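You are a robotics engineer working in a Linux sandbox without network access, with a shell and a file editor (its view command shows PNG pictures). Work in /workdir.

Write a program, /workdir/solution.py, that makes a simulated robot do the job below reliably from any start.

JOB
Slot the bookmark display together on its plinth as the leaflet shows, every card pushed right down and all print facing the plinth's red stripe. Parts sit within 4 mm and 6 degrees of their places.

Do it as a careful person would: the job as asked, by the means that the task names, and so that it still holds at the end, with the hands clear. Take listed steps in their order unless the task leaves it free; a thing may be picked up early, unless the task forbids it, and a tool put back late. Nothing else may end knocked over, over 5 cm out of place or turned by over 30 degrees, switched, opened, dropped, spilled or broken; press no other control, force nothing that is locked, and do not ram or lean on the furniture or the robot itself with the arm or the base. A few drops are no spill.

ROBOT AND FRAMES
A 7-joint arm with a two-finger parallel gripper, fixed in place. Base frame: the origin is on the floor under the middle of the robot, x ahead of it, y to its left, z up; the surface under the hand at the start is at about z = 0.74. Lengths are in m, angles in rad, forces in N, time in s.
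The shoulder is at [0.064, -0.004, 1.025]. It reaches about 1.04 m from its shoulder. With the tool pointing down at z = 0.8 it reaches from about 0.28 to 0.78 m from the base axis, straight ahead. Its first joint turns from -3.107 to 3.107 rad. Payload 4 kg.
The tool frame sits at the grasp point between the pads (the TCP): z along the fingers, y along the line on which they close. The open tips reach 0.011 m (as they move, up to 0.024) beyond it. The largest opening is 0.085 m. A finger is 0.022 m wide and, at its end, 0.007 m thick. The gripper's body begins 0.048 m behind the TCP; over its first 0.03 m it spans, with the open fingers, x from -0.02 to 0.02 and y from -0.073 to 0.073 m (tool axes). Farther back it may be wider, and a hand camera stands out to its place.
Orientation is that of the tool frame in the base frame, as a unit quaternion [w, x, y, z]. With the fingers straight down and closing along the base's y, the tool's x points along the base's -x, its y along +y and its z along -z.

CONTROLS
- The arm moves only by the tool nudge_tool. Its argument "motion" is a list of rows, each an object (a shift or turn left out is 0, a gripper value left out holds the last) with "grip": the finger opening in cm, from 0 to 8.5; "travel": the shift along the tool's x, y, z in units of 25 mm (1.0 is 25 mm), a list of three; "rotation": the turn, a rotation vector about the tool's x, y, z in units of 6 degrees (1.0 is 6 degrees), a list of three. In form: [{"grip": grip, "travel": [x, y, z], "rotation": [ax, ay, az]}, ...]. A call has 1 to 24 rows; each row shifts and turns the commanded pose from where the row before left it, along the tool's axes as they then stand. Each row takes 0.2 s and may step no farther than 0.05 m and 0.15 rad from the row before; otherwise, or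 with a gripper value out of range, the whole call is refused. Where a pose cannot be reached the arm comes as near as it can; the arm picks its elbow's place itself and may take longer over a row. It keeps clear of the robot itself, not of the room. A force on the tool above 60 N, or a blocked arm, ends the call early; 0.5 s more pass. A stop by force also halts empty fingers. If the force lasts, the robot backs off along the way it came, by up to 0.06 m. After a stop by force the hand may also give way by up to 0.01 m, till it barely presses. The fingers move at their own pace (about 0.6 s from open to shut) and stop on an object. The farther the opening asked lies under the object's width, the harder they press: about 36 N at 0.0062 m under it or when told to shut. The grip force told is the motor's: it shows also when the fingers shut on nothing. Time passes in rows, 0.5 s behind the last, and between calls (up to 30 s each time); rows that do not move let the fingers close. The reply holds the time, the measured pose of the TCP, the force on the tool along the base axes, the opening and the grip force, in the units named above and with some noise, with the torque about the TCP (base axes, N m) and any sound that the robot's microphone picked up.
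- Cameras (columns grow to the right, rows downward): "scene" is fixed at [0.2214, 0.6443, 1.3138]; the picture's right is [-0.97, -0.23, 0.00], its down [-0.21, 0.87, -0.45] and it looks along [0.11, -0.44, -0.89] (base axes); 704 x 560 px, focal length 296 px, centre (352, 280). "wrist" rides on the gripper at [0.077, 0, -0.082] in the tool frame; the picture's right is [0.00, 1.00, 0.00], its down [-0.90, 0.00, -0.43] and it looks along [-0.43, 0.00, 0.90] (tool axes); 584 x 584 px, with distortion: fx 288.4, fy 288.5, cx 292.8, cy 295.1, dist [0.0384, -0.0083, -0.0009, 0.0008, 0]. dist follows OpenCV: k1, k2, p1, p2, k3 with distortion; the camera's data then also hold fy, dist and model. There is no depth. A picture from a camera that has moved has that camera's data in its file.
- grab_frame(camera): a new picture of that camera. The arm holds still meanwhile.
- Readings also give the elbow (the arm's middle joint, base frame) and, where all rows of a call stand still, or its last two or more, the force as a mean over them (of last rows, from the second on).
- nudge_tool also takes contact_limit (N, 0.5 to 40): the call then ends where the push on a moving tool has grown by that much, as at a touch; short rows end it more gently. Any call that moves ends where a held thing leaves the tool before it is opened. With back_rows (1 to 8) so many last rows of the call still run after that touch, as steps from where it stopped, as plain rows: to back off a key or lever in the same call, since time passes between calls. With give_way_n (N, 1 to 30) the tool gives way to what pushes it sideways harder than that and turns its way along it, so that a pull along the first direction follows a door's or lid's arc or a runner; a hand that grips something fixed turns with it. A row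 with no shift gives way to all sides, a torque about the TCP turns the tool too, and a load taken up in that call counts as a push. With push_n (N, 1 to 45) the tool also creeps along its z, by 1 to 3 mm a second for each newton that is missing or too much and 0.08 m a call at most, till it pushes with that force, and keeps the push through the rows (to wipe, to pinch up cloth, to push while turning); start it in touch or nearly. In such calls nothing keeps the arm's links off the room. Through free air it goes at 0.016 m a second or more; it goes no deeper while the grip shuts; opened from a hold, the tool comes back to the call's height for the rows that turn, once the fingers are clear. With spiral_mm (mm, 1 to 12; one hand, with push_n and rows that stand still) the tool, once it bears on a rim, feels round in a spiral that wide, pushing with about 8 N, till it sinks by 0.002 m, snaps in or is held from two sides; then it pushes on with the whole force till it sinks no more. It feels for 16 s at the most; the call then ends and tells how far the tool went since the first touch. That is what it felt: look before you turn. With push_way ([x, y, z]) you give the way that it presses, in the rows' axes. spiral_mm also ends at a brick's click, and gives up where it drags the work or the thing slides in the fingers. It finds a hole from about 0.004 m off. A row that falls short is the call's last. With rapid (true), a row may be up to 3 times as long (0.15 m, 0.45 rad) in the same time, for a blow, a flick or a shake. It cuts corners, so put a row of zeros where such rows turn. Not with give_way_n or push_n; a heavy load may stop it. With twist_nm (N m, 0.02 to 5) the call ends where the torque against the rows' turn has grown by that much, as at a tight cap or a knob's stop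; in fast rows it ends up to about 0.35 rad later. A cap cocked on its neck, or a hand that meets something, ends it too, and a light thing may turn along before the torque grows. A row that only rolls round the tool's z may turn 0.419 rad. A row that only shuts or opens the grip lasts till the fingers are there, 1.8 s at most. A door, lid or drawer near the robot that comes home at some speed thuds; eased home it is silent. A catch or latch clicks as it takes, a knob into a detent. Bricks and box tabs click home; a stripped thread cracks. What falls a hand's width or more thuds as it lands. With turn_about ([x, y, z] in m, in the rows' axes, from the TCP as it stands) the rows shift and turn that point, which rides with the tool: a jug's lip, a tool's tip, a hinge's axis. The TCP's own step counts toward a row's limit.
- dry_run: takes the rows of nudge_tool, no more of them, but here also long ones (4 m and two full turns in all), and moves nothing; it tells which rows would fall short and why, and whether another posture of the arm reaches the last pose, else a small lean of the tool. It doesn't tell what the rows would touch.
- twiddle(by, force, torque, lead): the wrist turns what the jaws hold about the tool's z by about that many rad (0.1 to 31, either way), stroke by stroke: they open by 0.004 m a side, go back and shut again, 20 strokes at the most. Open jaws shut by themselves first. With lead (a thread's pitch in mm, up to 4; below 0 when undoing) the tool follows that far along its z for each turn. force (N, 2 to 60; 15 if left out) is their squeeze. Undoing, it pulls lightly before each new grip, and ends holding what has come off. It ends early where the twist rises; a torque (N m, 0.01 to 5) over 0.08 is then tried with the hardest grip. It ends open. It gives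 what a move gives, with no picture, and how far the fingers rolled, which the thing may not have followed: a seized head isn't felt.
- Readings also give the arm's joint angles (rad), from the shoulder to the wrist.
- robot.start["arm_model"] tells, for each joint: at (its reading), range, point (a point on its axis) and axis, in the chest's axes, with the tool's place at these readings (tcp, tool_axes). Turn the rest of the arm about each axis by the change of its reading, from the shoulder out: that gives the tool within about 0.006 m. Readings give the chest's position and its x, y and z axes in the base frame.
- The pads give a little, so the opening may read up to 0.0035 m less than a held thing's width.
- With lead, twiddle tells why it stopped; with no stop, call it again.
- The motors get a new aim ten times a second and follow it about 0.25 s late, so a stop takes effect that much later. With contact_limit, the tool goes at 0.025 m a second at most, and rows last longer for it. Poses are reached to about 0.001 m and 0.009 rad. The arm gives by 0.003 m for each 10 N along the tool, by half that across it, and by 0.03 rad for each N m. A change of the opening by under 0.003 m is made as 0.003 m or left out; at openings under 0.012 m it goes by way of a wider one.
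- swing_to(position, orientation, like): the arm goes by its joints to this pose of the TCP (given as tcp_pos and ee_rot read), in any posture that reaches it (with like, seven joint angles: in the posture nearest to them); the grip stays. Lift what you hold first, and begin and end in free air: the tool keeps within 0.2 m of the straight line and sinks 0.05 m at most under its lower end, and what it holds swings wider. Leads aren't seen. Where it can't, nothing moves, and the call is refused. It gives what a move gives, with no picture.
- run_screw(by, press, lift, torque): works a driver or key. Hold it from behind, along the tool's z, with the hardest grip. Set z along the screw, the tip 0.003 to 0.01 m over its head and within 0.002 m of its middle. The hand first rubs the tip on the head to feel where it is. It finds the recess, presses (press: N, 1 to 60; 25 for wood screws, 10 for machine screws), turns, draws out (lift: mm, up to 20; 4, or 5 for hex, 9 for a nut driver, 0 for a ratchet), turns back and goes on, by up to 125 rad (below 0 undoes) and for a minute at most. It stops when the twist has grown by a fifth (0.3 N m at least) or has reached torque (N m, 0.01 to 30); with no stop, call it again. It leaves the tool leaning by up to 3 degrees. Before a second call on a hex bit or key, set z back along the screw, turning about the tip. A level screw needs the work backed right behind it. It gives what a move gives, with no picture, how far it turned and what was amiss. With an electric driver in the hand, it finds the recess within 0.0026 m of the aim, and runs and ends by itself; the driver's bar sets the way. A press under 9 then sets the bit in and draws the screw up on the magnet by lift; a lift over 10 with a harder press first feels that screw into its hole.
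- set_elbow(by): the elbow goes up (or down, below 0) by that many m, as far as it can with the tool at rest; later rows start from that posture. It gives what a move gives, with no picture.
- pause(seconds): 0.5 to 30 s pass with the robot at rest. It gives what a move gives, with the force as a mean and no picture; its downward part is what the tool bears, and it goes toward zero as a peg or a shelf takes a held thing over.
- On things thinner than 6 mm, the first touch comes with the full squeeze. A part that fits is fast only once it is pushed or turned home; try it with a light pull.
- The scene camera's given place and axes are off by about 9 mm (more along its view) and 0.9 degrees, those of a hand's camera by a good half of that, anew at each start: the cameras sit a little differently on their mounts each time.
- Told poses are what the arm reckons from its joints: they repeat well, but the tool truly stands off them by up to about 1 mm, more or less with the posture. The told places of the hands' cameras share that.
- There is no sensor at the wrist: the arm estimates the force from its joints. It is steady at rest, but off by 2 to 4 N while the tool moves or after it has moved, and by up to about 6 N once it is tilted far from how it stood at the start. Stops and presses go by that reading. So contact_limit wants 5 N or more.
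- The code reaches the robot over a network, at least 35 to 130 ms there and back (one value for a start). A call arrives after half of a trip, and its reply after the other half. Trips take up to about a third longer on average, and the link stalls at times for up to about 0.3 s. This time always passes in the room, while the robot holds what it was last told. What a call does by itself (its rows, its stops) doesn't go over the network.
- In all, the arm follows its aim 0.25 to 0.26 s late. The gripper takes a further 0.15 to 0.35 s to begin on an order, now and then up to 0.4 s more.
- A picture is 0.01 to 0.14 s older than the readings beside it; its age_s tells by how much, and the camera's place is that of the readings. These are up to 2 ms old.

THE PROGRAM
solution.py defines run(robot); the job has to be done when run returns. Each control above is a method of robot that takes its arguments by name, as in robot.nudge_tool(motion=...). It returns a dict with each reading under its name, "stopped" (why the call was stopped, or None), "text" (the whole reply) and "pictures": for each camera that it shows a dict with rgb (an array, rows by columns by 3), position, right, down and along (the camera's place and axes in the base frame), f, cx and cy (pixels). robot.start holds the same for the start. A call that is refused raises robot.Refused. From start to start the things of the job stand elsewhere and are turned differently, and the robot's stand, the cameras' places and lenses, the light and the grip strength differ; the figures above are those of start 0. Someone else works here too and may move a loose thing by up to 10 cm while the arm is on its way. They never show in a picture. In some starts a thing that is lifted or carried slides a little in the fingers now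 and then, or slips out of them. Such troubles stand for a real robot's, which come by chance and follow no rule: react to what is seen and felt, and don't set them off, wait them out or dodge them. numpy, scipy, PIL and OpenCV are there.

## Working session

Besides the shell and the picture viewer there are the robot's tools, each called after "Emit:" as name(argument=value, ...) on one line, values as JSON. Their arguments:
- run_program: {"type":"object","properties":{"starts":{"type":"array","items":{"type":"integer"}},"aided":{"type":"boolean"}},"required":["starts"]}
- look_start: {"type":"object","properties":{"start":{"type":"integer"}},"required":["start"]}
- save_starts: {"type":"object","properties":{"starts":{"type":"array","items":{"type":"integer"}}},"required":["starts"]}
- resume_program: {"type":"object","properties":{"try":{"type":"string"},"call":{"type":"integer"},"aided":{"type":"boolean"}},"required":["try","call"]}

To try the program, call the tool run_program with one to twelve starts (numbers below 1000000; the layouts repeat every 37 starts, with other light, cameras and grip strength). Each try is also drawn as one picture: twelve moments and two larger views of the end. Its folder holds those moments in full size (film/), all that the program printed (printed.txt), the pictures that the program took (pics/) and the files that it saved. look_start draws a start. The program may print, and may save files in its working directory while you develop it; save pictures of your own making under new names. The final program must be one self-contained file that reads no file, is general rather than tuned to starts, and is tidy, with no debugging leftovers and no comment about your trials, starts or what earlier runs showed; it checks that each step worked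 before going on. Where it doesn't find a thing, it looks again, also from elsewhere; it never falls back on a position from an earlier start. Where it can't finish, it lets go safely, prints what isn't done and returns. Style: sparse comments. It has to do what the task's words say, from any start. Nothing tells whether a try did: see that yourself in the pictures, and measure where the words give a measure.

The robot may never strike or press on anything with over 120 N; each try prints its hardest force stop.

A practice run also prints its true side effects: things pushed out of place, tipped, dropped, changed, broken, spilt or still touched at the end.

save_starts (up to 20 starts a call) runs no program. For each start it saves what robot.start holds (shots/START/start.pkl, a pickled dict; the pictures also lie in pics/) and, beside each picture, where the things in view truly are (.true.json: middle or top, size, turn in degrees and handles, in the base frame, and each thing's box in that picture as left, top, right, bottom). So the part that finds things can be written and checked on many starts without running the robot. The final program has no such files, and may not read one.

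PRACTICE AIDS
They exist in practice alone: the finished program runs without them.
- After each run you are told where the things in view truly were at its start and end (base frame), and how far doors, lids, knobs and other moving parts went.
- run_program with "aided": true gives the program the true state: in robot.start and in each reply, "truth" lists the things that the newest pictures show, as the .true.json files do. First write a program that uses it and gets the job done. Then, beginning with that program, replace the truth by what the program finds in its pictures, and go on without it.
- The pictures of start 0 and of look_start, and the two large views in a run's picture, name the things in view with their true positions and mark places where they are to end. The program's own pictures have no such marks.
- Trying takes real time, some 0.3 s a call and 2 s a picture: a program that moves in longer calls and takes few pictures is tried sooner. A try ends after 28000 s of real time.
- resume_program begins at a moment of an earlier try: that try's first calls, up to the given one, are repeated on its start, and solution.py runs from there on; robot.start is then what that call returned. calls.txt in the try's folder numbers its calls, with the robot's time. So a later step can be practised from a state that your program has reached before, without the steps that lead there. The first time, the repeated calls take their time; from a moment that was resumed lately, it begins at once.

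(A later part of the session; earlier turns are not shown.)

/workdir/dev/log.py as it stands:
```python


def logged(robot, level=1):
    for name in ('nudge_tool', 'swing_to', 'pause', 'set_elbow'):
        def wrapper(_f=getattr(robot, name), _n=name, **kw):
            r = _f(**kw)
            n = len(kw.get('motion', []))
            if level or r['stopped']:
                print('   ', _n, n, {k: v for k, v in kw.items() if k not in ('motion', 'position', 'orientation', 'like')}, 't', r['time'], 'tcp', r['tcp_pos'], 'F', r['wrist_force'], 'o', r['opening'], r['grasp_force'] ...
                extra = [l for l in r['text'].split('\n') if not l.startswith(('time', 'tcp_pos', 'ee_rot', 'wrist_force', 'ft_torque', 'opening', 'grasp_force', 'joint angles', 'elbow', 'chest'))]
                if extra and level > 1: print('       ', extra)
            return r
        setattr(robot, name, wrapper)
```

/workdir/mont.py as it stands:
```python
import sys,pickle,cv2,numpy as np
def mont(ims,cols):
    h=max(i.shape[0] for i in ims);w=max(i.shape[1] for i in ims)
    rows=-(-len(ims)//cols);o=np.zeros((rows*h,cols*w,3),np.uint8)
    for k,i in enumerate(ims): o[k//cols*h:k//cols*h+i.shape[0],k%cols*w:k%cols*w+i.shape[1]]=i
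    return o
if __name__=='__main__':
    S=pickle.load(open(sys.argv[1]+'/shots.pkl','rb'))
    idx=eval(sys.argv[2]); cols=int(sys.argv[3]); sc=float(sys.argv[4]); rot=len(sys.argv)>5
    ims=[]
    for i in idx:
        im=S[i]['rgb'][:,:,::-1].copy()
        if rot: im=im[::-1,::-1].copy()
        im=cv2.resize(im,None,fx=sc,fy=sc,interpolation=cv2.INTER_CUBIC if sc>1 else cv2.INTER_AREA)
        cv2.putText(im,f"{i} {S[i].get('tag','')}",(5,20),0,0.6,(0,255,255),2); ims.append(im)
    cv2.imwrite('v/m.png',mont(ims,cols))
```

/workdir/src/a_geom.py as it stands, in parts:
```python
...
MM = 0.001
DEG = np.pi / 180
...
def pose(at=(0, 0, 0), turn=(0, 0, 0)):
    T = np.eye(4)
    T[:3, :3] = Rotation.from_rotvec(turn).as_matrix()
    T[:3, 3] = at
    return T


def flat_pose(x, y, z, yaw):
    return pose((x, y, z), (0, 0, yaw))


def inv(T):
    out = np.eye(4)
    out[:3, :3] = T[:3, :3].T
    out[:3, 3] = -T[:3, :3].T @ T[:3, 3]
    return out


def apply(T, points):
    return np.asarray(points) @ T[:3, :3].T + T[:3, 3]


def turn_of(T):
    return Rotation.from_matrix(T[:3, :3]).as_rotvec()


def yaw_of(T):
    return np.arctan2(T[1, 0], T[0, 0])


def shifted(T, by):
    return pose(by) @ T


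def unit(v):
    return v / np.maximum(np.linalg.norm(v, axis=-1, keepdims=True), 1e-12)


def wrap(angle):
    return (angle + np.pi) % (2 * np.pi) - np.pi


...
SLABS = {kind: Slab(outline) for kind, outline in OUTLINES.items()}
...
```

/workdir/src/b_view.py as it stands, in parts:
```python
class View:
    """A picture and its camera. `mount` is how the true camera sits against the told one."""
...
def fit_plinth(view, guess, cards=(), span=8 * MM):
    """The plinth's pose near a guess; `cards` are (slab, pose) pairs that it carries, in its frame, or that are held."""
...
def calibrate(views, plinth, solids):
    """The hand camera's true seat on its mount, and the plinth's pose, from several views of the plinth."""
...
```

```bash
cd /workdir && head -3 runs/016_start3/printed.txt | cut -c1-900; tail -n +4 runs/016_start3/printed.txt | sed -e "s/\"joints allow.*\"//" -e 's/ F \[.*\] o / o /' | grep -v '^ *\[\]' | cut -c1-230 | head -110
```

```text
{'stopped': None, 'text': 'every row is in reach', 'every row is in reach': '', 'truth': [{'name': 'display plinth', 'centre': [0.35, 0.445, 0.746], 'size': [0.17, 0.144, 0.012], 'yaw': 50.0, 'tilt': 0, 'foot_top_z': [0.74, 0.752]}, {'name': 'yellow tier card', 'centre': [0.442, 0.215, 0.781], 'size': [0.156, 0.004, 0.069], 'yaw': -53.0, 'tilt': 0, 'foot_top_z': [0.746, 0.815]}, {'name': 'orange tier card', 'centre': [0.481, 0.244, 0.793], 'size': [0.156, 0.004, 0.093], 'yaw': -53.0, 'tilt': 0, 'foot_top_z': [0.746, 0.839]}, {'name': 'red tier card', 'centre': [0.519, 0.273, 0.804], 'size': [0.156, 0.004, 0.115], 'yaw': -53.0, 'tilt': 0, 'foot_top_z': [0.746, 0.861]}, {'name': 'header card', 'centre': [0.557, 0.302, 0.818], 'size': [0.156, 0.004, 0.145], 'yaw': -53.0, 'tilt': 0, 'foot_top_z': [0.746, 0.891]}, {'name':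 'side card', 'centre': [0.234, 0.575, 0.809], 'size': [0.004, 0.128, 0
{'stopped': None, 'text': "would fall short: row 1 (row 1: the arm would meet the robot's body; short by 0.48 m and 0.0 rad; no clear posture reaches the last pose from here)", 'would fall short': "row 1 (row 1: the arm would meet the robot's body; short by 0.48 m and 0.0 rad; no clear posture reaches the last pose from here)", 'truth': [{'name': 'display plinth', 'centre': [0.35, 0.445, 0.746], 'size': [0.17, 0.144, 0.012], 'yaw': 50.0, 'tilt': 0, 'foot_top_z': [0.74, 0.752]}, {'name': 'yellow tier card', 'centre': [0.442, 0.215, 0.781], 'size': [0.156, 0.004, 0.069], 'yaw': -53.0, 'tilt': 0, 'foot_top_z': [0.746, 0.815]}, {'name': 'orange tier card', 'centre': [0.481, 0.244, 0.793], 'size': [0.156, 0.004, 0.093], 'yaw': -53.0, 'tilt': 0, 'foot_top_z': [0.746, 0.839]}, {'name': 'red tier card', 'centre': [0.519, 0.273, 0.804], 'size': [0.156, 0.004, 0.115], 'yaw': -53.0, 'tilt': 0, 'foo
{'stopped': None, 'text': 'every row is in reach', 'every row is in reach': '', 'truth': [{'name': 'display plinth', 'centre': [0.35, 0.445, 0.746], 'size': [0.17, 0.144, 0.012], 'yaw': 50.0, 'tilt': 0, 'foot_top_z': [0.74, 0.752]}, {'name': 'yellow tier card', 'centre': [0.442, 0.215, 0.781], 'size': [0.156, 0.004, 0.069], 'yaw': -53.0, 'tilt': 0, 'foot_top_z': [0.746, 0.815]}, {'name': 'orange tier card', 'centre': [0.481, 0.244, 0.793], 'size': [0.156, 0.004, 0.093], 'yaw': -53.0, 'tilt': 0, 'foot_top_z': [0.746, 0.839]}, {'name': 'red tier card', 'centre': [0.519, 0.273, 0.804], 'size': [0.156, 0.004, 0.115], 'yaw': -53.0, 'tilt': 0, 'foot_top_z': [0.746, 0.861]}, {'name': 'header card', 'centre': [0.557, 0.302, 0.818], 'size': [0.156, 0.004, 0.145], 'yaw': -53.0, 'tilt': 0, 'foot_top_z': [0.746, 0.891]}, {'name':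 'side card', 'centre': [0.234, 0.575, 0.809], 'size': [0.004, 0.128, 0
    nudge_tool 1 {} t 1.5 tcp [0.1801, 0.4233, 1.0033] o 0.0283 0.1 q [ 1.26  0.35 -0.05  1.57  0.02  1.22  1.83] 
        ['mean force: [0.01, -0.04, -0.07]', ]
    nudge_tool 21 {} t 6.3 tcp [0.2078, 0.2267, 1.0117] o 0.0283 0.1 q [ 0.67 -0.48 -0.15  2.48 -0.32  0.55  0.4 ] 
      err [-0.61 -0.02 -0.06 -0.09  0.04  0.06] True slack 0.477
    nudge_tool 8 {} t 8.5 tcp [0.3337, 0.4202, 0.9511] o 0.0283 0.0 q [ 0.73  0.58 -0.43  1.44  0.25  1.19 -0.2 ] 
      err [ 0.32 -0.12  0.9   0.01 -0.26  0.1 ] True slack 0.181
    swing_to 0 {} t 10.3 tcp [0.3339, 0.4205, 0.9521] o 0.0283 0.0 q [ 0.98  0.53 -0.02  1.45  0.01  1.16 -0.01] 
      swerr [ 0.68 -0.12 -0.1   0.    0.    0.1 ] True
    nudge_tool 23 {} t 15.5 tcp [0.3255, 0.4775, 0.9293] o 0.0283 0.0 q [ 1.31  0.67  0.45  1.32 -0.29  1.21 -1.77] 
      err [-0.7   0.06  0.7  -0.05 -0.1   0.26] True slack 0.148
    nudge_tool 1 {} t 16.2 tcp [0.3257, 0.4774, 0.9209] o 0.0283 0.0 q [ 1.3   0.68  0.44  1.34 -0.3   1.19 -1.77] 
      err [-0.5  -0.04  1.1  -0.05 -0.1   0.26] True slack 0.151
    nudge_tool 1 {} t 17.1 tcp [0.3255, 0.477, 0.9295] o 0.0283 0.1 q [ 1.31  0.67  0.45  1.32 -0.29  1.21 -1.77] 
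      err [-0.3   0.36  0.5   0.   -0.26  0.16] True slack 0.148
    swing_to 0 {} t 18.9 tcp [0.3264, 0.4769, 0.9304] o 0.0283 0.1 q [ 1.07  0.65  0.01  1.31 -0.01  1.18 -1.98] 
      swerr [ 0.32 -0.3  -0.4   0.05  0.1   0.16] True
    nudge_tool 24 {} t 24.3 tcp [0.3605, 0.4566, 0.9296] o 0.0283 0.0 q [ 0.74  0.7  -0.47  1.3   0.32  1.21 -0.1 ] 
    nudge_tool 21 {} t 29.1 tcp [0.3892, 0.4363, 0.9301] o 0.0283 0.1 q [ 0.49  0.83 -0.9   1.28  0.64  1.32  1.54] 
      err [-0.15  0.39 -0.1   0.11 -0.01  0.14] True slack 0.148
    nudge_tool 1 {} t 29.8 tcp [0.3889, 0.4354, 0.9218] o 0.0283 0.1 q [ 0.48  0.83 -0.89  1.3   0.64  1.3   1.53] 
      err [-0.06 -0.55  0.2   0.23 -0.03  0.02] True slack 0.151
mount [-1.17  4.57 -4.2   0.05  0.13 -0.31] plinth [350.57 444.97 751.4    0.     0.    49.28] 0.9527777777777777
    nudge_tool 3 {} t 31.3 tcp [0.3885, 0.4361, 0.9907] o 0.0283 0.1 q [ 0.49  0.78 -0.94  1.17  0.61  1.47  1.58] 
      err [ 0.48  0.04 -0.7   0.   -0.    0.02] True slack 0.124
    swing_to 0 {} t 34.3 tcp [0.3886, 0.4366, 0.9901] o 0.0283 0.1 q [ 0.9   0.61 -0.04  1.18  0.02  1.35  1.98] 
      swerr [ 0.5   0.55 -0.1   0.24  0.09 -0.22] True
    nudge_tool 24 {} t 39.7 tcp [0.3045, 0.4594, 0.9903] o 0.0283 0.1 q [ 1.42  0.31  0.39  1.77 -0.12  0.69 -0.04] 
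    nudge_tool 24 {} t 45.8 tcp [0.221, 0.4666, 0.9897] o 0.0283 0.0 q [ 1.64  0.98  0.44  0.79  0.21  1.98 -2.28] 
    nudge_tool 6 {} t 46.8 tcp [0.217, 0.466, 0.9896] o 0.0283 0.1 q [ 1.69  1.05  0.7   0.72  0.01  2.05 -2.23] 
        ['out of reach, approached as far as the arm can: row 2 (row 2: joint 6 at its end (1 is at the shoulder); short by 0.003 m and 0.087 rad)', ]
      err [ -0.01 -16.01   0.88  16.64  -2.81 -16.13] False slack 0.006
    nudge_tool 1 {} t 47.7 tcp [0.2171, 0.466, 0.9895] o 0.0283 0.0 q [ 1.69  1.05  0.7   0.72  0.01  2.05 -2.23] 
        ['mean force: [-0.94, 3.46, 2.78]', ]
      err [-0.25 -0.03  0.46  0.74 -0.11 -0.59] True slack 0.041
      swerr [-0.25 -0.03  0.46  0.74 -0.11 -0.59] True
    nudge_tool 24 {} t 53.0 tcp [0.2374, 0.5838, 0.9892] o 0.0283 0.1 q [ 1.27  0.78  0.01  0.87 -0.01  1.49 -0.22] 
      err [-0.71 -1.62  0.8   0.21 -0.14 -1.16] True slack 0.066
    nudge_tool 4 {} t 54.4 tcp [0.2377, 0.5837, 0.8936] o 0.0283 0.0 q [ 1.29  0.84  0.03  1.06 -0.03  1.24 -0.21] 
      err [-0.64 -1.31 -0.6   0.26  0.01 -1.  ] True slack 0.099
    nudge_tool 2 {'contact_limit': 8} t 57.4 tcp [0.238, 0.5844, 0.8343] o 0.0283 0.1 q [ 1.28  0.9   0.03  1.14 -0.03  1.1  -0.2 ] 
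      err [ 0.12 -1.41 -1.3   0.46  0.13 -1.  ] True slack 0.113
    nudge_tool 1 {} t 58.6 tcp [0.2366, 0.5839, 0.8335] o 0.0039 22.4 q [ 1.28  0.9   0.03  1.14 -0.03  1.1  -0.21] 
        ['mean force: [0.47, 2.61, 1.41]', ]
side 0.0039 22.4 [-1.03 -2.36 -0.5   0.26  0.01 -1.  ]
    nudge_tool 3 {} t 59.8 tcp [0.2377, 0.5837, 0.8588] o 0.0039 22.4 q [ 1.28  0.87  0.03  1.11 -0.03  1.15 -0.21] 
      err [-0.64 -1.31 -0.8   0.2   0.11 -0.9 ] True slack 0.108
    nudge_tool 5 {} t 61.4 tcp [0.238, 0.5838, 0.9912] o 0.0039 21.9 q [ 1.28  0.78  0.02  0.86 -0.02  1.5  -0.22] 
      err [-0.4  -1.1  -0.2   0.26  0.01 -0.9 ] True slack 0.065
    nudge_tool 19 {} t 65.7 tcp [0.383, 0.5015, 0.9904] o 0.0039 22.3 q [ 0.89  0.76 -0.26  0.94  0.17  1.46  1.35] 
      err [ 2.3   2.    0.6  -0.11  0.04 -0.99] True slack 0.08
    nudge_tool 5 {} t 67.3 tcp [0.3839, 0.5016, 0.8682] o 0.0039 22.7 q [ 0.87  0.85 -0.25  1.17  0.21  1.15  1.32] 
      err [ 1.68  2.66  0.2  -0.21  0.08 -0.84] True slack 0.122
    nudge_tool 1 {} t 68.2 tcp [0.3828, 0.502, 0.8432] o 0.0039 21.4 q [ 0.88  0.88 -0.25  1.19  0.21  1.09  1.31] 
      err [ 2.77  2.25  0.2  -0.21  0.08 -0.95] True slack 0.127
  plinth [-0.14  1.25 -0.49  0.    0.   -0.  ] 0.95 255
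    nudge_tool 1 {} t 69.0 tcp [0.3817, 0.5025, 0.8409] o 0.0039 22.0 q [ 0.88  0.88 -0.25  1.2   0.21  1.09  1.31] 
      err [ 2.68  2.05  0.1  -0.21  0.08 -0.95] True slack 0.128
    nudge_tool 3 {'contact_limit': 15} t 70.2 tcp [0.3822, 0.5034, 0.8391] o 0.0039 21.8 q [ 0.88  0.88 -0.25  1.2   0.22  1.08  1.31] 
      err [ 2.89  3.06 -8.1  -0.32  0.12 -0.95] True slack 0.13
     3 True [ 3.05 -3.65 11.08 -0.32 -0.12  0.95] [-0.6 -0.9 12.6] [-0.28, 0.11, 0.16]
    nudge_tool 2 {'contact_limit': 15} t 71.1 tcp [0.3828, 0.5038, 0.839] o 0.0039 22.2 q [ 0.88  0.89 -0.25  1.19  0.22  1.08  1.31] 
      err [  2.7    3.75 -15.    -0.32   0.12  -0.95] False slack 0.131
     -4 False [ 2.86 -4.34 10.98 -0.32 -0.12  0.95] [-2.2 -2.8 22.5] [-0.72, -0.06, 0.1]
    nudge_tool 1 {} t 72.0 tcp [0.3825, 0.5034, 0.839] o 0.0039 22.4 q [ 0.88  0.88 -0.25  1.2   0.22  1.08  1.31] 
      err [-0.03 -0.52  3.   -0.11  0.04 -0.  ] True slack 0.125
    nudge_tool 1 {} t 73.6 tcp [0.3825, 0.5034, 0.839] o 0.0281 0.1 q [ 0.88  0.88 -0.25  1.2   0.22  1.08  1.31] 
        ['mean force: [-0.49, 1.45, 0.53]', ]
    nudge_tool 2 {} t 74.5 tcp [0.3823, 0.4981, 0.8732] o 0.0281 0.1 q [ 0.87  0.84 -0.26  1.17  0.21  1.16  1.31] 
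      err [-0.64 -0.9  14.8   0.15  0.07 -0.33] True slack 0.116
    nudge_tool 4 {} t 76.0 tcp [0.3819, 0.4985, 0.9756] o 0.0281 0.0 q [ 0.87  0.76 -0.28  0.98  0.19  1.42  1.33] 
      err [-0.08 -0.85 14.4   0.15  0.07 -0.37] True slack 0.08
    nudge_tool 24 {} t 81.4 tcp [0.334, 0.4218, 0.9751] o 0.0281 0.1 q [ 1.51  0.36  0.41  1.78  0.28  0.75 -1.05] 
    nudge_tool 23 {} t 86.6 tcp [0.29, 0.3529, 0.9774] o 0.0281 0.0 q [ 1.38  0.97  0.59  0.96 -0.03  2.05 -2.52] 
        ['out of reach, approached as far as the arm can: row 23 (row 23: joint 6 at its end (1 is at the shoulder); short by 0.003 m and 0.087 rad)', ]
      err [-11.91  -1.89   5.36   4.85  -1.7   -4.35] True slack 0.068
    nudge_tool 24 {} t 87.4 tcp [0.2903, 0.3527, 0.9776] o 0.0281 0.1 q [ 1.37  0.96  0.57  0.96 -0.02  2.05 -2.54] 
        ['out of reach, approached as far as the arm can: row 1 (row 1: joint 6 at its end (1 is at the shoulder); short by 0.0 m and 0.087 rad)', ]
    nudge_tool 16 {} t 88.1 tcp [0.2902, 0.3528, 0.9777] o 0.0281 0.1 q [ 1.37  0.96  0.57  0.96 -0.02  2.05 -2.54] 
        ['out of reach, approached as far as the arm can: row 1 (row 1: joint 6 at its end (1 is at the shoulder); short by 0.0 m and 0.087 rad)', ]
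      err [  12.72    0.82   -5.43 -117.31   -0.82  100.56] True slack 0.51
    nudge_tool 1 {} t 89.0 tcp [0.2901, 0.3527, 0.9816] o 0.0281 0.1 q [ 1.37  0.95  0.57  0.96 -0.02  2.05 -2.54] 
        ['out of reach, approached as far as the arm can: row 1 (row 1: joint 6 at its end (1 is at the shoulder); short by 0.022 m and 0.0 rad)', ]
      err [  -4.09    0.79    8.25 -116.81   -0.7   101.  ] True slack 0.494
    swing_to 0 {} t 97.0 tcp [0.2873, 0.35, 0.9903] o 0.0281 0.1 q [ 0.95 -0.   -0.04  2.53  0.04 -0.27 -0.03] 
      swerr [ 0.21 -0.09 -0.21  0.1  -0.32  0.25] True
    nudge_tool 24 {} t 103.2 tcp [0.1773, 0.4816, 0.9915] o 0.0281 0.0 q [ 1.6   0.96 -0.15  0.86 -2.47 -2.02  0.73] 
    nudge_tool 8 {} t 104.8 tcp [0.1669, 0.4896, 0.9912] o 0.0281 0.1 q [ 1.82  1.09  0.69  0.68 -3.04 -2.06  1.  ] 
        ['out of reach, approached as far as the arm can: row 2 (row 2: joint 5, 6 at its end (1 is at the shoulder); short by 0.003 m and 0.017 rad)', ]
      err [ 27.99 -35.05  23.48  14.74  11.54 -23.05] False slack 0.007
    nudge_tool 14 {} t 105.7 tcp [0.1669, 0.4886, 0.9907] o 0.0281 0.1 q [ 1.82  1.09  0.69  0.69 -3.04 -2.05  0.99] 
        ['out of reach, approached as far as the arm can: row 1 (row 1: joint 5, 6 at its end (1 is at the shoulder); short by 0.001 m and 0.087 rad)', ]
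      err [  0.95  -0.52  -0.09  53.09   6.83 -46.96] True slack 0.006
    nudge_tool 1 {} t 106.5 tcp [0.1671, 0.4886, 0.9906] o 0.0281 0.1 q [ 1.82  1.09  0.69  0.69 -3.04 -2.05  0.99] 
        ['mean force: [0.97, 1.8, 2.22]', ]
      err [  0.81  -0.7   -0.09  53.09   6.83 -46.96] True slack 0.006
      swerr [  0.81  -0.7   -0.09  53.09   6.83 -46.96] True
    nudge_tool 24 {} t 107.2 tcp [0.1669, 0.4874, 0.9896] o 0.0281 0.1 q [ 1.82  1.09  0.68  0.69 -3.05 -2.06  0.98] 
        ['out of reach, approached as far as the arm can: row 1 (row 1: joint 5, 6 at its end (1 is at the shoulder); short by 0.004 m and 0.087 rad)', ]
      err [-118.72   97.87    0.4   -48.01   32.82  102.75] False slack 0.034
    nudge_tool 24 {'contact_limit': 8} t 108.0 tcp [0.1648, 0.4857, 0.9858] o 0.0281 0.0 q [ 1.82  1.08  0.69  0.7  -3.07 -2.05  0.92] 
        ['out of reach, approached as far as the arm can: row 1 (row 1: joint 5, 6 at its end (1 is at the shoulder); short by 0.004 m and 0.07 rad)', ]
      err [-121.26   96.95 -152.8   -47.24   33.29  106.04] False slack 0.079
    nudge_tool 1 {} t 109.2 tcp [0.1648, 0.4857, 0.9858] o 0.0 20.4 q [ 1.82  1.08  0.69  0.7  -3.07 -2.05  0.92] 
        ['mean force: [1.19, 1.1, 2.92]', ]
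side 0.0 20.4 [-121.26   96.95 -152.8   -47.24   33.29  106.04]
    nudge_tool 22 {} t 114.2 tcp [0.1462, 0.6391, 0.864] o 0.0 20.9 q [ 1.24  1.02 -0.55  0.9  -2.66 -1.33  2.5 ] 
      err [ 0.65  2.   -6.   -0.06  0.1  -0.08] True slack 0.074
    nudge_tool 5 {} t 115.8 tcp [0.1445, 0.639, 0.9902] o 0.0 21.2 q [ 1.28  0.97 -0.65  0.59 -2.61 -1.67  2.55] 
      err [-0.31  0.59  0.8  -0.14 -0.21  0.02] True slack 0.034
    swing_to 0 {} t 129.2 tcp [0.1438, 0.6399, 0.9909] o 0.0 20.8 q [ 1.44  0.9   0.    0.62  0.    1.62 -0.41] 
```

```bash
cd /workdir && cat > src/c_arm.py << 'EOF'


def reading_pose(reading):
    w, x, y, z = reading["ee_rot"]
    return pose(reading["tcp_pos"], Rotation.from_quat([x, y, z, w]).as_rotvec())


def pointing_down(at, heading, pitch=0.0):
    """The tool with its x along the heading; a pitch swings the fingers toward that heading."""
    return flat_pose(*at, heading) @ pose(turn=(np.pi, 0, 0)) @ pose(turn=(0, pitch, 0))


def zyz(matrix, branch):
    """Euler angles about z, y and z, with the angle numbered `branch` kept within a quarter turn."""
    angles = np.array([np.arctan2(matrix[1, 2], matrix[0, 2]), np.arccos(np.clip(matrix[2, 2], -1, 1)),
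                       np.arctan2(matrix[2, 1], -matrix[2, 0])])
    return wrap(angles * (1, -1, 1) + (np.pi, 0, np.pi)) if abs(angles[branch]) > np.pi / 2 else angles


class Arm:
    """Moves the tool to poses in the base frame, keeping count of the pose that the robot aims at."""

    def __init__(self, robot):
        self.robot = robot
        self.reading = robot.start
        self.aim = self.tool
        self.mount = np.eye(4)
        self.tool_seats = []
        model = robot.start["arm_model"]
        points = np.array(model["point"])
        self.shoulder = np.array(robot.start["chest position"]) + (points[0][0], points[0][1], points[1][2])
        self.upper, self.fore, self.hand = (np.linalg.norm(a - b) for a, b in (
            (points[3], points[1]), (points[5], points[3]), (model["tcp"], points[5])))
        self.limits = np.array(model["range"])

    @property
    def tool(self):
        return reading_pose(self.reading)

    @property
    def force(self):
        return np.array(self.reading["wrist_force"])

    def azimuth(self, point):
        return np.arctan2(point[1] - self.shoulder[1], point[0] - self.shoulder[0])

    def slack(self, T):
        """How much farther the arm could stretch at this pose."""
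        return self.upper + self.fore - np.linalg.norm(apply(T, (0, 0, -self.hand)) - self.shoulder)

    def joints(self, T, swivel=0.0):
        """Joint angles for a pose, with the elbow swung aside from straight up by the swivel."""
        reach = apply(T, (0, 0, -self.hand)) - self.shoulder
        span = np.clip(np.linalg.norm(reach), 0.15, self.upper + self.fore - 1e-4)
        side = Rotation.from_rotvec(swivel * unit(reach)).apply(unit(np.cross((0, 0, 1), reach)))
        lift = np.arccos((self.upper ** 2 + span ** 2 - self.fore ** 2) / (2 * self.upper * span))
        bend = np.arccos((span ** 2 - self.upper ** 2 - self.fore ** 2) / (2 * self.upper * self.fore))
        upper = Rotation.from_rotvec(-lift * side).apply(unit(reach))
        frame = np.column_stack([np.cross(side, upper), side, upper])
        q1, q2, q3 = zyz(frame, 2)
        q5, q6, q7 = zyz((frame @ pose(turn=(0, bend, 0))[:3, :3]).T @ T[:3, :3], 0)
        return np.array([q1, q2, -q3, bend, -q5, q6, wrap(np.pi - q7)])

    def rows(self, start, end, step):
        turn = turn_of(inv(start) @ end)
        shift = end[:3, 3] - start[:3, 3]
        count = max(1, int(np.ceil(max(np.linalg.norm(shift) / step, np.linalg.norm(turn) / min(0.14, 8 * step)))))
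        stops = [shifted(start, shift * i / count) @ pose(turn=turn * i / count) for i in range(count + 1)]
        return [({"travel": ((inv(a) @ b)[:3, 3] / 0.025).tolist(), "rotation": (turn / count / (6 * DEG)).tolist()}, b)
                for a, b in zip(stops, stops[1:])]

    def move(self, *targets, step=0.035, **options):
        """Straight lines through the targets. False if a touch, a lost grip or the arm's reach ended the move."""
        plan = [row for a, b in zip((self.aim,) + targets, targets) for row in self.rows(a, b, step)]
        for first in range(0, len(plan), 24):
            rows, stops = zip(*plan[first:first + 24])
            self.reading = self.robot.nudge_tool(motion=list(rows), **options)
            path, self.aim = (self.aim,) + stops, stops[-1]
            if self.reading["stopped"] or "out of reach" in self.reading["text"]:
                self.aim = self.nearest_on(path) if "row's line" in self.reading["text"] else self.tool
                return False
        return True

    def nearest_on(self, path):
        at = self.tool[:3, 3]
        near = []
        for a, b in zip(path, path[1:]):
            way = b[:3, 3] - a[:3, 3]
            share = np.clip((at - a[:3, 3]) @ way / max(way @ way, 1e-12), -1, 1)
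            near.append(shifted(a, share * way) @ pose(turn=max(share, 0) * turn_of(inv(a) @ b)))
        return min(near, key=lambda T: np.linalg.norm(T[:3, 3] - at))

    def settle(self):
        """Sets the elbow to suit the wrist's roll and makes the robot's aim exact again. For free air only."""
        swivel = 0.15 * self.polar(self.aim, self.reading["joint angles"][6])[3]
        like = self.joints(self.aim, swivel)
        like[6] = np.clip(self.reading["joint angles"][6] + wrap(like[6] - self.reading["joint angles"][6]), *self.limits[6])
        x, y, z, w = Rotation.from_matrix(self.aim[:3, :3]).as_quat()
        try:
            self.reading = self.robot.swing_to(position=self.aim[:3, 3].tolist(), orientation=[w, x, y, z], like=like.tolist())
        except self.robot.Refused:
            self.aim = self.tool
        if self.reading["stopped"]:
            self.aim = self.tool

    def within_reach(self, T, margin=8 * MM):
        """The pose, with the wrist leaning toward the robot as far as it takes to get there."""
        azimuth = self.azimuth(T[:3, 3])
        axis = T[:3, :3].T @ (np.sin(azimuth), -np.cos(azimuth), 0)
        for angle in np.arange(0, 40, 0.5) * DEG:
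            lean = T @ pose(turn=axis * angle)
            if self.slack(lean) >= margin:
                break
        return lean

    def polar(self, T, roll=0.0):
        """Azimuth, radius, height, heading against the azimuth (the one nearest to the wrist's roll) and tilt."""
        azimuth = self.azimuth(T[:3, 3])
        heading = roll + wrap(yaw_of(T) - azimuth - roll)
        tilt = turn_of(inv(pointing_down(T[:3, 3], yaw_of(T))) @ T)
        return np.r_[azimuth, np.linalg.norm((T[:3, 3] - self.shoulder)[:2]), T[2, 3], heading, tilt]

    def from_polar(self, azimuth, radius, z, heading, *tilt):
        x, y = self.shoulder[:2] + radius * np.array([np.cos(azimuth), np.sin(azimuth)])
        return self.within_reach(pointing_down((x, y, z), azimuth + heading) @ pose(turn=tilt))

    def travel(self, T, height=0.0):
        """Up to a height, round the base and down to the pose; the wrist never rolls through its stop."""
        roll = self.reading["joint angles"][6]
        here = self.polar(self.aim, roll)
        there = self.polar(T, np.clip(roll, -0.2, 0.2))
        up, over = (np.r_[stop[:2], max(stop[2], height), stop[3:]] for stop in (here, there))
        path = []
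        for a, b in ((here, up), (up, over), (over, there)):
            count = int(np.ceil(np.max(np.abs(b - a) / (0.05, 0.03, 0.04, 0.09, 0.07, 0.07, 0.07)) - 0.01))
            path += [self.from_polar(*(a + (b - a) * (i + 1) / count)) for i in range(count)]
        return self.move(*path, step=0.048) if path else True

    def grip(self, opening):
        self.reading = self.robot.nudge_tool(motion=[{"grip": opening * 100}])

    def look(self):
        picture = self.robot.grab_frame(camera="wrist")["pictures"]["wrist"]
        if len(self.tool_seats) < 12:
            seat = inv(View(picture).told) @ self.tool
            self.tool_seats.append(np.r_[seat[:3, 3], turn_of(seat)])
        seat = np.mean(self.tool_seats, 0)
        view = View(picture, pose(seat[:3], seat[3:]), self.reading["opening"])
        view.mount = self.mount
        return view
EOF
cat > dev/dbg.py << 'EOF'


import pickle
np.set_printoptions(precision=2, suppress=True, linewidth=200)
SHOTS = []
LAST = {}
_look = Arm.look
def look(self, tag=''):
    view = _look(self)
    SHOTS.append(dict(rgb=cv2.imencode('.png', view.rgb.astype(np.uint8))[1], told=view.told, tool=view.tool, opening=view.opening, mount=view.mount, tag=tag,
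        focal=view.focal, centre=view.centre, dist=view.dist, time=self.reading['time'], aim=self.aim, truth=LAST.get('truth')))
    return view
Arm.look = look
_init = Arm.__init__
def init(self, robot):
    grab = robot.grab_frame
    def grab_frame(**kw):
        r = grab(**kw); LAST['truth'] = r.get('truth'); return r
    robot.grab_frame = grab_frame
    _init(self, robot)
Arm.__init__ = init
def save(**extra): pickle.dump(SHOTS, open('shots.pkl', 'wb')); pickle.dump(extra, open('extra.pkl', 'wb'))
def p6(T): return np.r_[T[:3, 3] * 1000, turn_of(T) / DEG]
def truth(robot, things=None):
    T = {}
    for t in things or robot.start['truth']: T.setdefault(t['name'].split()[0], []).append(t)
    return T
EOF
sed -i "s/if level or r\['stopped'\]:/if level or r['stopped'] or 'out of reach' in r['text']:/; s/if extra and level > 1:/if extra and (level > 1 or 'out of reach' in r['text']):/" dev/log.py
python3 - << 'EOF'
s=open('/workdir/mont.py').read()
s=s.replace("im=S[i]['rgb'][:,:,::-1].copy()","im=S[i]['rgb']; im=(im if im.ndim==3 else cv2.imdecode(im,1))[:,:,::-1].copy()")
open('/workdir/mont.py','w').write(s)
EOF
cat > dev/e11.py << 'EOF'
def overview(a,az):
    return a.from_polar(az,0.28,1.05,0,0,35*DEG,0)
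def run(robot):
    logged(robot,0)
    try: go(robot)
    finally: save()
def go(robot):
    a=Arm(robot); T=truth(robot); az0=a.azimuth(a.tool[:3,3])
    a.grip(0.016)
    ov=[]
    for d in (25,0,-25):
        a.travel(overview(a,az0+d*DEG),0.99)
        if d==25: a.settle()
        ov.append(a.look('overview'))
        for k,v in truth(robot,LAST['truth']).items():
            if len(v)>=len(T.get(k,[])): T[k]=v
    t=T['display'][0]; P=flat_pose(*t['centre'][:2],0.752,t['yaw']*DEG); az=a.azimuth(P[:3,3])
    views=[ov[1]]
    for hd,off,h in [(-100,-0.04,0.17),(0,-0.03,0.2),(100,-0.04,0.17)]:
        a.travel(pointing_down(P[:3,3]+[0,0,h],az+hd*DEG)@pose((off,0,0)),0.93); views.append(a.look('cal'))
    a.mount,P,share=calibrate(views,P,[]); print('mount',p6(a.mount),'plinth',p6(P),round(share,2)); P[2,3]=0.752
    sides=T['side']
    jobs=[]
    for i,x in enumerate((0.062,-0.062)):
        jobs.append(('side',i,0.757,90,0,flat_pose(x,0,0,np.pi/2),[pointing_down((0.010,0,0.080),0)]))
    def tier(k,y,z,h):
        jobs.append((k,0,0.746,0,0,flat_pose(0,y,z,0),[pointing_down((0.015,0,h),0),pointing_down((-0.015,0,h),np.pi)]))
    tier('yellow',-0.048,0.0,0.064); tier('orange',-0.009,0.0,0.088); tier('red',0.029,0.0,0.112)
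    jobs.append(('divider',0,0.746,90,0.010,flat_pose(0,0,0,np.pi/2),[pointing_down((0.009,0,0.120),0)]))
    tier('header',0.049,0.056,0.137)
    placed=[]
    for kind,i,z,dyaw,du,S,Gs in jobs:
        t=T[kind][i]
        def card(t): return flat_pose(*t['centre'][:2],z,(t['yaw']+dyaw)*DEG)@pose((du,0,0))
        C=card(t)
        G=min(Gs,key=lambda G:max(abs(a.polar(C@G)[3]),abs(a.polar(P@S@G)[3])))
        if kind=='side': n=np.sign(apply(inv(C),T['divider'][0]['centre'])[1])*-1
        elif kind=='divider': n=np.sign(apply(inv(C),P[:3,3])[1])
        else: n=-1
        L=pose((-G[0,3]*3,n*0.11,0))@G; L=C@L; L[2,3]=max(0.94,L[2,3]+0.07)
        a.travel(L,0.99 if len(placed)<6 else 0.99); a.settle(); a.look('look '+kind)
        t2=min(truth(robot,LAST['truth']).get(kind,[t]),key=lambda q:np.linalg.norm(np.subtract(q['centre'],t['centre'])))
        if np.linalg.norm(np.subtract(t2['centre'],t['centre']))>0.008: print('MOVED',kind,t['centre'],t['yaw'],t2['centre'],t2['yaw'])
        C=card(t2)
        X=a.within_reach(shifted(C@G,(0,0,0.03)),0.006); X=shifted(X,(0,0,-0.03))
        lean=np.degrees(np.linalg.norm(turn_of(inv(C@G)@X)))
        a.travel(X@pose((0,0,-0.04)),0.93); a.look('over '+kind); a.move(X,contact_limit=8); a.grip(0); ref=a.look('ref '+kind)
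        H=inv(C)@a.tool; ang=np.arctan2(H[0,2],-H[2,2]); G=pose((H[0,3],0,H[2,3]),(0,-ang,0))@pose(turn=turn_of(G))
        print(kind,'lean',round(lean,1),a.reading['opening'],a.reading['grasp_force'],p6(inv(X)@a.tool),'t',a.reading['time'])
        entry=dict(side=0.011,yellow=0.060,orange=0.080,red=0.101,divider=0.116,header=0.056)[kind]
        top=0.752+dict(side=0.127 if placed else 0.02,header=0.135).get(kind,0.116)
        ok=a.move(shifted(X,(0,0,0.03)),step=0.015) and a.travel(shifted(P@S@G,(0,0,top+0.015-0.752-S[2,3])),0.905+G[2,3])
        if ok:
            solids=[(SLABS[k],lambda Q,S=S_:Q@S) for k,S_ in placed]
            v=a.look('high '+kind); Q,s,n=fit_plinth(v,P,[(SLABS[kind],lambda _:v.tool@inv(G))]+solids)
            t2=truth(robot,LAST['truth'])['display'][0]
            if np.linalg.norm(np.subtract(t2['centre'][:2],P[:2,3]))>0.006:
                print('MOVED plinth',p6(P),t2['centre'],t2['yaw']); P=flat_pose(*t2['centre'][:2],0.752,t2['yaw']*DEG)
                ok=a.travel(shifted(P@S@G,(0,0,top+0.015-0.752-S[2,3])),0.905+G[2,3])
            else: P=Q; P[2,3]=0.752
        ok=ok and a.move(shifted(P@S@G,(0,0,entry+0.007)))
        if not ok and a.reading['opening']<0.002:
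            print('DROP',kind,'t',a.reading['time'],a.reading['tcp_pos']); a.grip(0.016)
            for d in (25,0,-25):
                a.travel(overview(a,az0+d*DEG),1.03); a.look('drop')
            print([t for t in LAST['truth'] if t['name'].startswith(kind)])
            robot.grab_frame(camera='scene')
            return
        v=a.look('hover '+kind); Q,s,n=fit_plinth(v,P,[(SLABS[kind],lambda _:v.tool@inv(G))]+solids); P=Q; P[2,3]=0.752
        mid=np.insert((SLABS[kind].outline.min(0)+SLABS[kind].outline.max(0))/2,1,0); held=v.tool@inv(G)
        t2=min(truth(robot,LAST['truth'])[kind],key=lambda q:np.linalg.norm(q['centre']-apply(held,mid)))
        print('  plinth share',round(s,2),n,'slide',(apply(inv(held),t2['centre'])-mid)*1000,'tilt',t2.get('tilt'))
        goal=P@S@G
        a.move(shifted(goal,(0,0,entry+0.003)))
        ok=a.move(shifted(goal,(0,0,-0.006)),contact_limit=15,step=0.006)
        e=p6(inv(P@S)@a.tool@inv(G)); print('    in',ok,e,a.force,'t',a.reading['time'])
        a.look('in '+kind)
        if e[2]>6: print('STUCK'); return
        if ok: a.move(shifted(goal,(0,0,0)))
        a.grip(0.016); a.move(shifted(goal,(0,0,0.05)))
        placed.append((kind,S))
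    for d in (25,-25):
        a.travel(overview(a,az0+d*DEG),1.03); a.look('end')
    for t in LAST['truth']:
        if 'card' in t['name'] and 'holder' not in t['name']: print(t['name'][:6],apply(inv(P),t['centre'])*1000,t['tilt'],end='; ')
EOF
./mk dev/log.py dev/e11.py
```

```text
(no output)
```

Emit:
run_program(starts=[3,4,5], aided=true)

```text
start 3: the program ran to its end; ended at 227 s after 158 calls; force stops 0; side effects: none; picture: runs/017_start3/film.png
truly, at the start (base frame, m): display plinth middle [0.35, 0.445, 0.746], turned 50.0 degrees; yellow tier card middle [0.442, 0.215, 0.781], turned -53.0 degrees; orange tier card middle [0.481, 0.244, 0.793], turned -53.0 degrees; red tier card middle [0.519, 0.273, 0.804], turned -53.0 degrees; header card middle [0.557, 0.302, 0.818], turned -53.0 degrees; side card middle [0.234, 0.575, 0.809], turned -31.0 degrees; side card middle [0.139, 0.631, 0.809], turned -31.0 degrees; divider card middle [0.181, 0.594, 0.813], turned -31.0 degrees; grooved card holder middle [0.186, 0.603, 0.753], turned 59.0 degrees; grooved card holder middle [0.5, 0.258, 0.753], turned -53.0 degrees
truly, at the end (base frame, m): display plinth middle [0.349, 0.445, 0.746], turned 49.0 degrees; yellow tier card middle [0.385, 0.413, 0.787], turned 49.0 degrees; orange tier card middle [0.355, 0.439, 0.799], turned 49.0 degrees; red tier card middle [0.327, 0.464, 0.81], turned 49.0 degrees; header card middle [0.312, 0.478, 0.88], turned 49.0 degrees; side card middle [0.39, 0.492, 0.804], turned 49.0 degrees; side card middle [0.308, 0.398, 0.804], turned 49.0 degrees; divider card middle [0.356, 0.439, 0.819], turned 49.0 degrees; grooved card holder middle [0.498, 0.257, 0.753], turned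 -53.0 degrees
mount [-0.79  4.64 -2.92  0.17  0.02 -0.2 ] plinth [350.5  444.87 750.16   0.     0.    49.11] 0.95
side lean 0.0 0.0039 21.9 [-0.14 -0.09  0.   -0.   -0.   -0.08] t 42.5
  plinth share 0.94 266 slide [-0.2   0.22 -0.3 ] tilt 0
    in True [-0.28 -0.1  -0.41 -0.11 -0.04  0.01] [-1.4 -1.2 11.2] t 53.1
side lean 0.0 0.0039 22.2 [-0.1   0.35 -0.2  -0.   -0.   -0.08] t 69.3
  plinth share 0.99 176 slide [ 0.54  0.18 -0.29] tilt 0
    in True [-0.23 -0.84 -0.31 -0.11 -0.04  0.1 ] [-0.5 -1.2 11.8] t 80.3
yellow lean 0.0 0.0039 21.9 [-0.46 -0.19 -0.1  -0.26 -0.   -0.13] t 99.0
  plinth share 1.0 266 slide [ 0.43  0.88 -0.01] tilt 0
    in True [ 0.21 -0.21 -0.01  0.1  -0.05  0.35] [-0.9 -0.7 10.4] t 110.3
orange lean 0.0 0.0039 22.3 [ 0.48 -0.1   0.1  -0.15 -0.05 -0.02] t 124.7
  plinth share 0.98 254 slide [-0.21  0.86  0.34] tilt 0
    in True [ 0.22  0.02  0.33 -0.06  0.1  -0.01] [-1.6 -0.4  8.8] t 136.6
red lean 0.0 0.0039 22.1 [-0.38  0.37  0.2   0.15 -0.2  -0.18] t 150.1
  plinth share 0.96 149 slide [-0.65  0.42  0.05] tilt 0
    in True [ 0.64 -0.13  0.27  0.05 -0.1  -0.17] [-0.3 -1.2 10.6] t 162.5
divider lean 0.0 0.0039 22.0 [-0.07  0.06  0.1  -0.1  -0.06 -0.08] t 173.7
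  plinth share 0.96 95 slide [ 1.28 -0.33  0.33] tilt 0
    in True [ 0.5  -1.01 -0.22  0.04 -0.16  0.21] [-0.8 -0.7 14. ] t 188.5
header lean 0.0 0.0039 22.2 [-0.2   0.13  0.3  -0.05  0.15 -0.13] t 205.8
  plinth share 0.98 140 slide [0.95 0.08 0.07] tilt 0
    in True [ 0.1  -0.15 -0.27  0.1   0.11  0.12] [-1.9  0.6 11.4] t 216.3
yellow [ -0.06 -48.38  35.  ] 0; orange [-0.61 -8.68 47.  ] 0; red ti [-0.58 28.85 58.  ] 0; header [ -0.1   49.37 128.  ] 0; side c [62.24  0.45 52.  ] 0; side c [-62.49  -0.87  52.  ] 0; divide [ 0.05 -9.43 67.  ] 0;

start 4: the program ran to its end; ended at 111 s after 72 calls; force stops 0; side effects: cd front is still touched; picture: runs/017_start4/film.png
truly, at the start (base frame, m): display plinth middle [0.406, 0.48, 0.746], turned -149.0 degrees; yellow tier card middle [0.524, 0.257, 0.781], turned -20.0 degrees; orange tier card middle [0.54, 0.302, 0.793], turned -20.0 degrees; red tier card middle [0.557, 0.347, 0.804], turned -20.0 degrees; header card middle [0.574, 0.392, 0.818], turned -20.0 degrees; side card middle [0.231, 0.559, 0.809], turned -57.0 degrees; side card middle [0.171, 0.651, 0.809], turned -57.0 degrees; divider card middle [0.193, 0.6, 0.813], turned -57.0 degrees; grooved card holder middle [0.201, 0.605, 0.753], turned 33.0 degrees
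truly, at the end (base frame, m): display plinth middle [0.405, 0.479, 0.746], turned -149.0 degrees; yellow tier card middle [0.381, 0.52, 0.787], turned -149.0 degrees; orange tier card middle [0.54, 0.302, 0.793], turned -20.0 degrees; red tier card middle [0.557, 0.347, 0.804], turned -20.0 degrees; header card middle [0.574, 0.392, 0.818], turned -20.0 degrees; side card middle [0.353, 0.448, 0.804], turned -149.0 degrees; side card middle [0.459, 0.512, 0.804], turned -149.0 degrees; divider card middle [0.193, 0.599, 0.813], turned -57.0 degrees; grooved card holder middle [0.202, 0.604, 0.753], turned 33.0 degrees; bookmark display leaflet middle [0.634, 0.659, 0.873], turned -58.0 degrees; grooved card holder middle [0.549, 0.324, 0.753], turned -20.0 degrees
    nudge_tool 17 {} t 5.7 tcp [-0.0814, 0.2967, 1.0519] F [1.0, 1.1, 0.2] o 0.0164 0.1 q [ 1.03 -0.24 -0.56  2.11 -0.55  0.98  1.06] 
        ["out of reach, approached as far as the arm can: row 13 (row 13: the arm would meet the robot's body; short by 0.007 m and 0.035 rad)", "joints allow a turn about the tool's z of: [1.92, 0.0]"]
mount [-3.19 -3.18  2.27  0.34  0.18  0.36] plinth [ 405.35  479.95  752.66   -0.     -0.   -148.69] 0.96
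side lean 0.0 0.004 30.8 [ 0.07  0.1  -0.2  -0.14  0.08  0.01] t 42.4
  plinth share 1.0 329 slide [ 0.69  0.61 -0.04] tilt 0
    in True [ 0.13  1.14 -0.11  0.21 -0.07  0.18] [-0.7 -1.1 10.8] t 51.5
side lean 0.0 0.004 31.4 [ 0.18  0.29 -0.2   0.11  0.03  0.01] t 65.0
  plinth share 1.0 223 slide [-0.27 -0.34  0.34] tilt 0
    in True [-0.42  1.06 -0.27  0.04  0.19 -0.06] [-1.1 -1.9  9.6] t 74.1
yellow lean 0.0 0.004 30.6 [-0.06  0.41 -0.4  -0.11  0.02  0.15] t 96.4
  plinth share 1.0 271 slide [ -0.35   0.21 -25.03] tilt 0
    nudge_tool 12 {'contact_limit': 15} t 111.0 tcp [0.3933, 0.5285, 0.842] F [0.1, -1.0, 1.2] o 0.004 31.1 q [ 0.97  0.93 -0.09  1.06  0.07  1.16 -0.51] STOP stopped in row 10: the force on the tool changed by as much as was asked; the commanded pose now lies on the row's line, as far along as the tool got
    in False [-0.79 -0.68 25.55  0.06  0.2  -0.2 ] [ 0.1 -1.   1.2] t 111.0
STUCK

start 5: the program ran to its end; ended at 87 s after 53 calls; force stops 0; side effects: none; picture: runs/017_start5/film.png
truly, at the start (base frame, m): display plinth middle [0.461, 0.4, 0.746], turned -154.0 degrees; yellow tier card middle [0.613, 0.186, 0.781], turned -15.0 degrees; orange tier card middle [0.625, 0.232, 0.793], turned -15.0 degrees; red tier card middle [0.637, 0.279, 0.804], turned -15.0 degrees; header card middle [0.65, 0.325, 0.818], turned -15.0 degrees; side card middle [0.319, 0.482, 0.809], turned -68.0 degrees; side card middle [0.278, 0.584, 0.809], turned -68.0 degrees; divider card middle [0.289, 0.529, 0.813], turned -68.0 degrees; grooved card holder middle [0.631, 0.256, 0.753], turned -15.0 degrees; grooved card holder middle [0.298, 0.533, 0.753], turned 22.0 degrees; bookmark display leaflet middle [0.678,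 0.592, 0.873], turned -55.0 degrees
truly, at the end (base frame, m): display plinth middle [0.461, 0.4, 0.746], turned -154.0 degrees; yellow tier card middle [0.613, 0.186, 0.781], turned -15.0 degrees; orange tier card middle [0.625, 0.232, 0.793], turned -15.0 degrees; red tier card middle [0.637, 0.279, 0.804], turned -15.0 degrees; header card middle [0.65, 0.325, 0.818], turned -15.0 degrees; side card middle [0.405, 0.372, 0.804], turned -154.0 degrees; side card middle [0.443, 0.411, 0.754], turned 95.0 degrees; divider card middle [0.289, 0.529, 0.813], turned -68.0 degrees
mount [-3.16  3.14  4.84 -0.22 -0.   -0.01] plinth [ 461.23  399.59  751.57   -0.     -0.   -154.02] 1.0
side lean 0.0 0.004 22.2 [-0.05 -0.08  0.1  -0.07 -0.25 -0.01] t 47.5
  plinth share 1.0 321 slide [-0.14  0.06 -0.48] tilt 0
    in True [-0.49  0.78 -0.09  0.07  0.07  0.27] [-3.2 -2.1 13.8] t 56.8
side lean 0.0 0.004 22.3 [-0.12  0.11 -0.2   0.    0.   -0.01] t 70.3
    nudge_tool 16 {} t 75.3 tcp [0.5214, 0.4168, 0.9761] F [1.5, 0.1, 0.7] o 0.0 20.9 q [ 0.88  0.84  0.41  0.83 -0.3   1.52 -1.7 ] STOP stopped in row 16: the held thing left the tool; the commanded pose is now the measured one
DROP side t 75.3 [0.5214, 0.4168, 0.9761]
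[{'name': 'side card', 'centre': [0.405, 0.372, 0.804], 'size': [0.004, 0.128, 0.127], 'yaw': -154.0, 'tilt': 0, 'foot_top_z': [0.741, 0.868]}, {'name': 'side card', 'centre': [0.443, 0.411, 0.754], 'size': [0.004, 0.128, 0.127], 'yaw': 95.0, 'tilt': 90, 'foot_top_z': [0.752, 0.756]}]
```

```bash
cd /workdir && python3 - << 'EOF'
s=open('dev/e11.py').read()
s=s.replace("az0=a.azimuth(a.tool[:3,3])","sc=robot.start['pictures']['scene']; az0=a.azimuth(T['display'][0]['centre']) if 'display' in T else 0.8")
s=s.replace("0.016","0.014")
s=s.replace("pointing_down((0.010,0,0.080),0)","pointing_down((0.012,0,0.068),0)")
s=s.replace("tier('yellow',-0.048,0.0,0.064); tier('orange',-0.009,0.0,0.088); tier('red',0.029,0.0,0.112)","tier('yellow',-0.048,0.0,0.056); tier('orange',-0.009,0.0,0.078); tier('red',0.029,0.0,0.108)")
s=s.replace("(0.009,0,0.120)","(0.009,0,0.114)").replace("tier('header',0.049,0.056,0.137)","tier('header',0.049,0.056,0.115)")
s=s.replace("a.travel(X@pose((0,0,-0.04)),0.93)","a.travel(X@pose((0,0,-0.065)),0.94)")
s=s.replace("""        ok=a.move(shifted(X,(0,0,0.03)),step=0.015) and a.travel(""","""        mid=np.insert((SLABS[kind].outline.min(0)+SLABS[kind].outline.max(0))/2,1,0)
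        def slide(v,tag):
            held=v.tool@inv(G); t2=min(truth(robot,LAST['truth'])[kind],key=lambda q:np.linalg.norm(q['centre']-apply(held,mid)))
            d=apply(inv(held),t2['centre'])-mid
            if np.linalg.norm(d)>0.002 or t2.get('tilt'): print('  SLIDE',tag,d*1000,'tilt',t2.get('tilt'),'t',a.reading['time'])
            return pose((-d[0],0,-d[2]))@G if np.linalg.norm(d)>0.002 else G
        ok=a.move(shifted(X,(0,0,0.03)),step=0.015) and a.travel(""")
s=s.replace("v=a.look('high '+kind); ","v=a.look('high '+kind); G=slide(v,'high'); ")
s=s.replace("v=a.look('hover '+kind); ","v=a.look('hover '+kind); G=slide(v,'hover'); ")
a=s.index("        mid=np.insert((SLABS[kind].outline.min(0)+SLABS[kind].outline.max(0))/2,1,0); held")
b=s.index("        goal=P@S@G")
s=s[:a]+s[b:]
s=s.replace("print(kind,'lean',round(lean,1),a.reading['opening'],a.reading['grasp_force'],p6(inv(X)@a.tool),'t',a.reading['time'])","print(kind,'lean',round(lean,1),a.reading['grasp_force'],p6(inv(X)@a.tool)[:4].round(1),'t',a.reading['time'],end=' ')")
s=s.replace("print('    in',ok,e,a.force,'t',a.reading['time'])","print('in',e[:3].round(1),a.force[2])")
s=s.replace("        a.look('in '+kind)\n","        slide(a.look('in '+kind),'in')\n")
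s=s.replace("print([t for t in LAST['truth'] if t['name'].startswith(kind)])","print([(t['centre'],t['yaw'],t['tilt'],t['foot_top_z']) for t in LAST['truth'] if t['name'].startswith(kind)])")
s=s.replace("print(t['name'][:6],apply(inv(P),t['centre'])*1000,t['tilt'],end='; ')","print(round(t['centre'][2]*1000-752),end=' ')")
open('dev/e11.py','w').write(s)
EOF
./mk dev/log.py dev/e11.py
```

```text
(no output)
```

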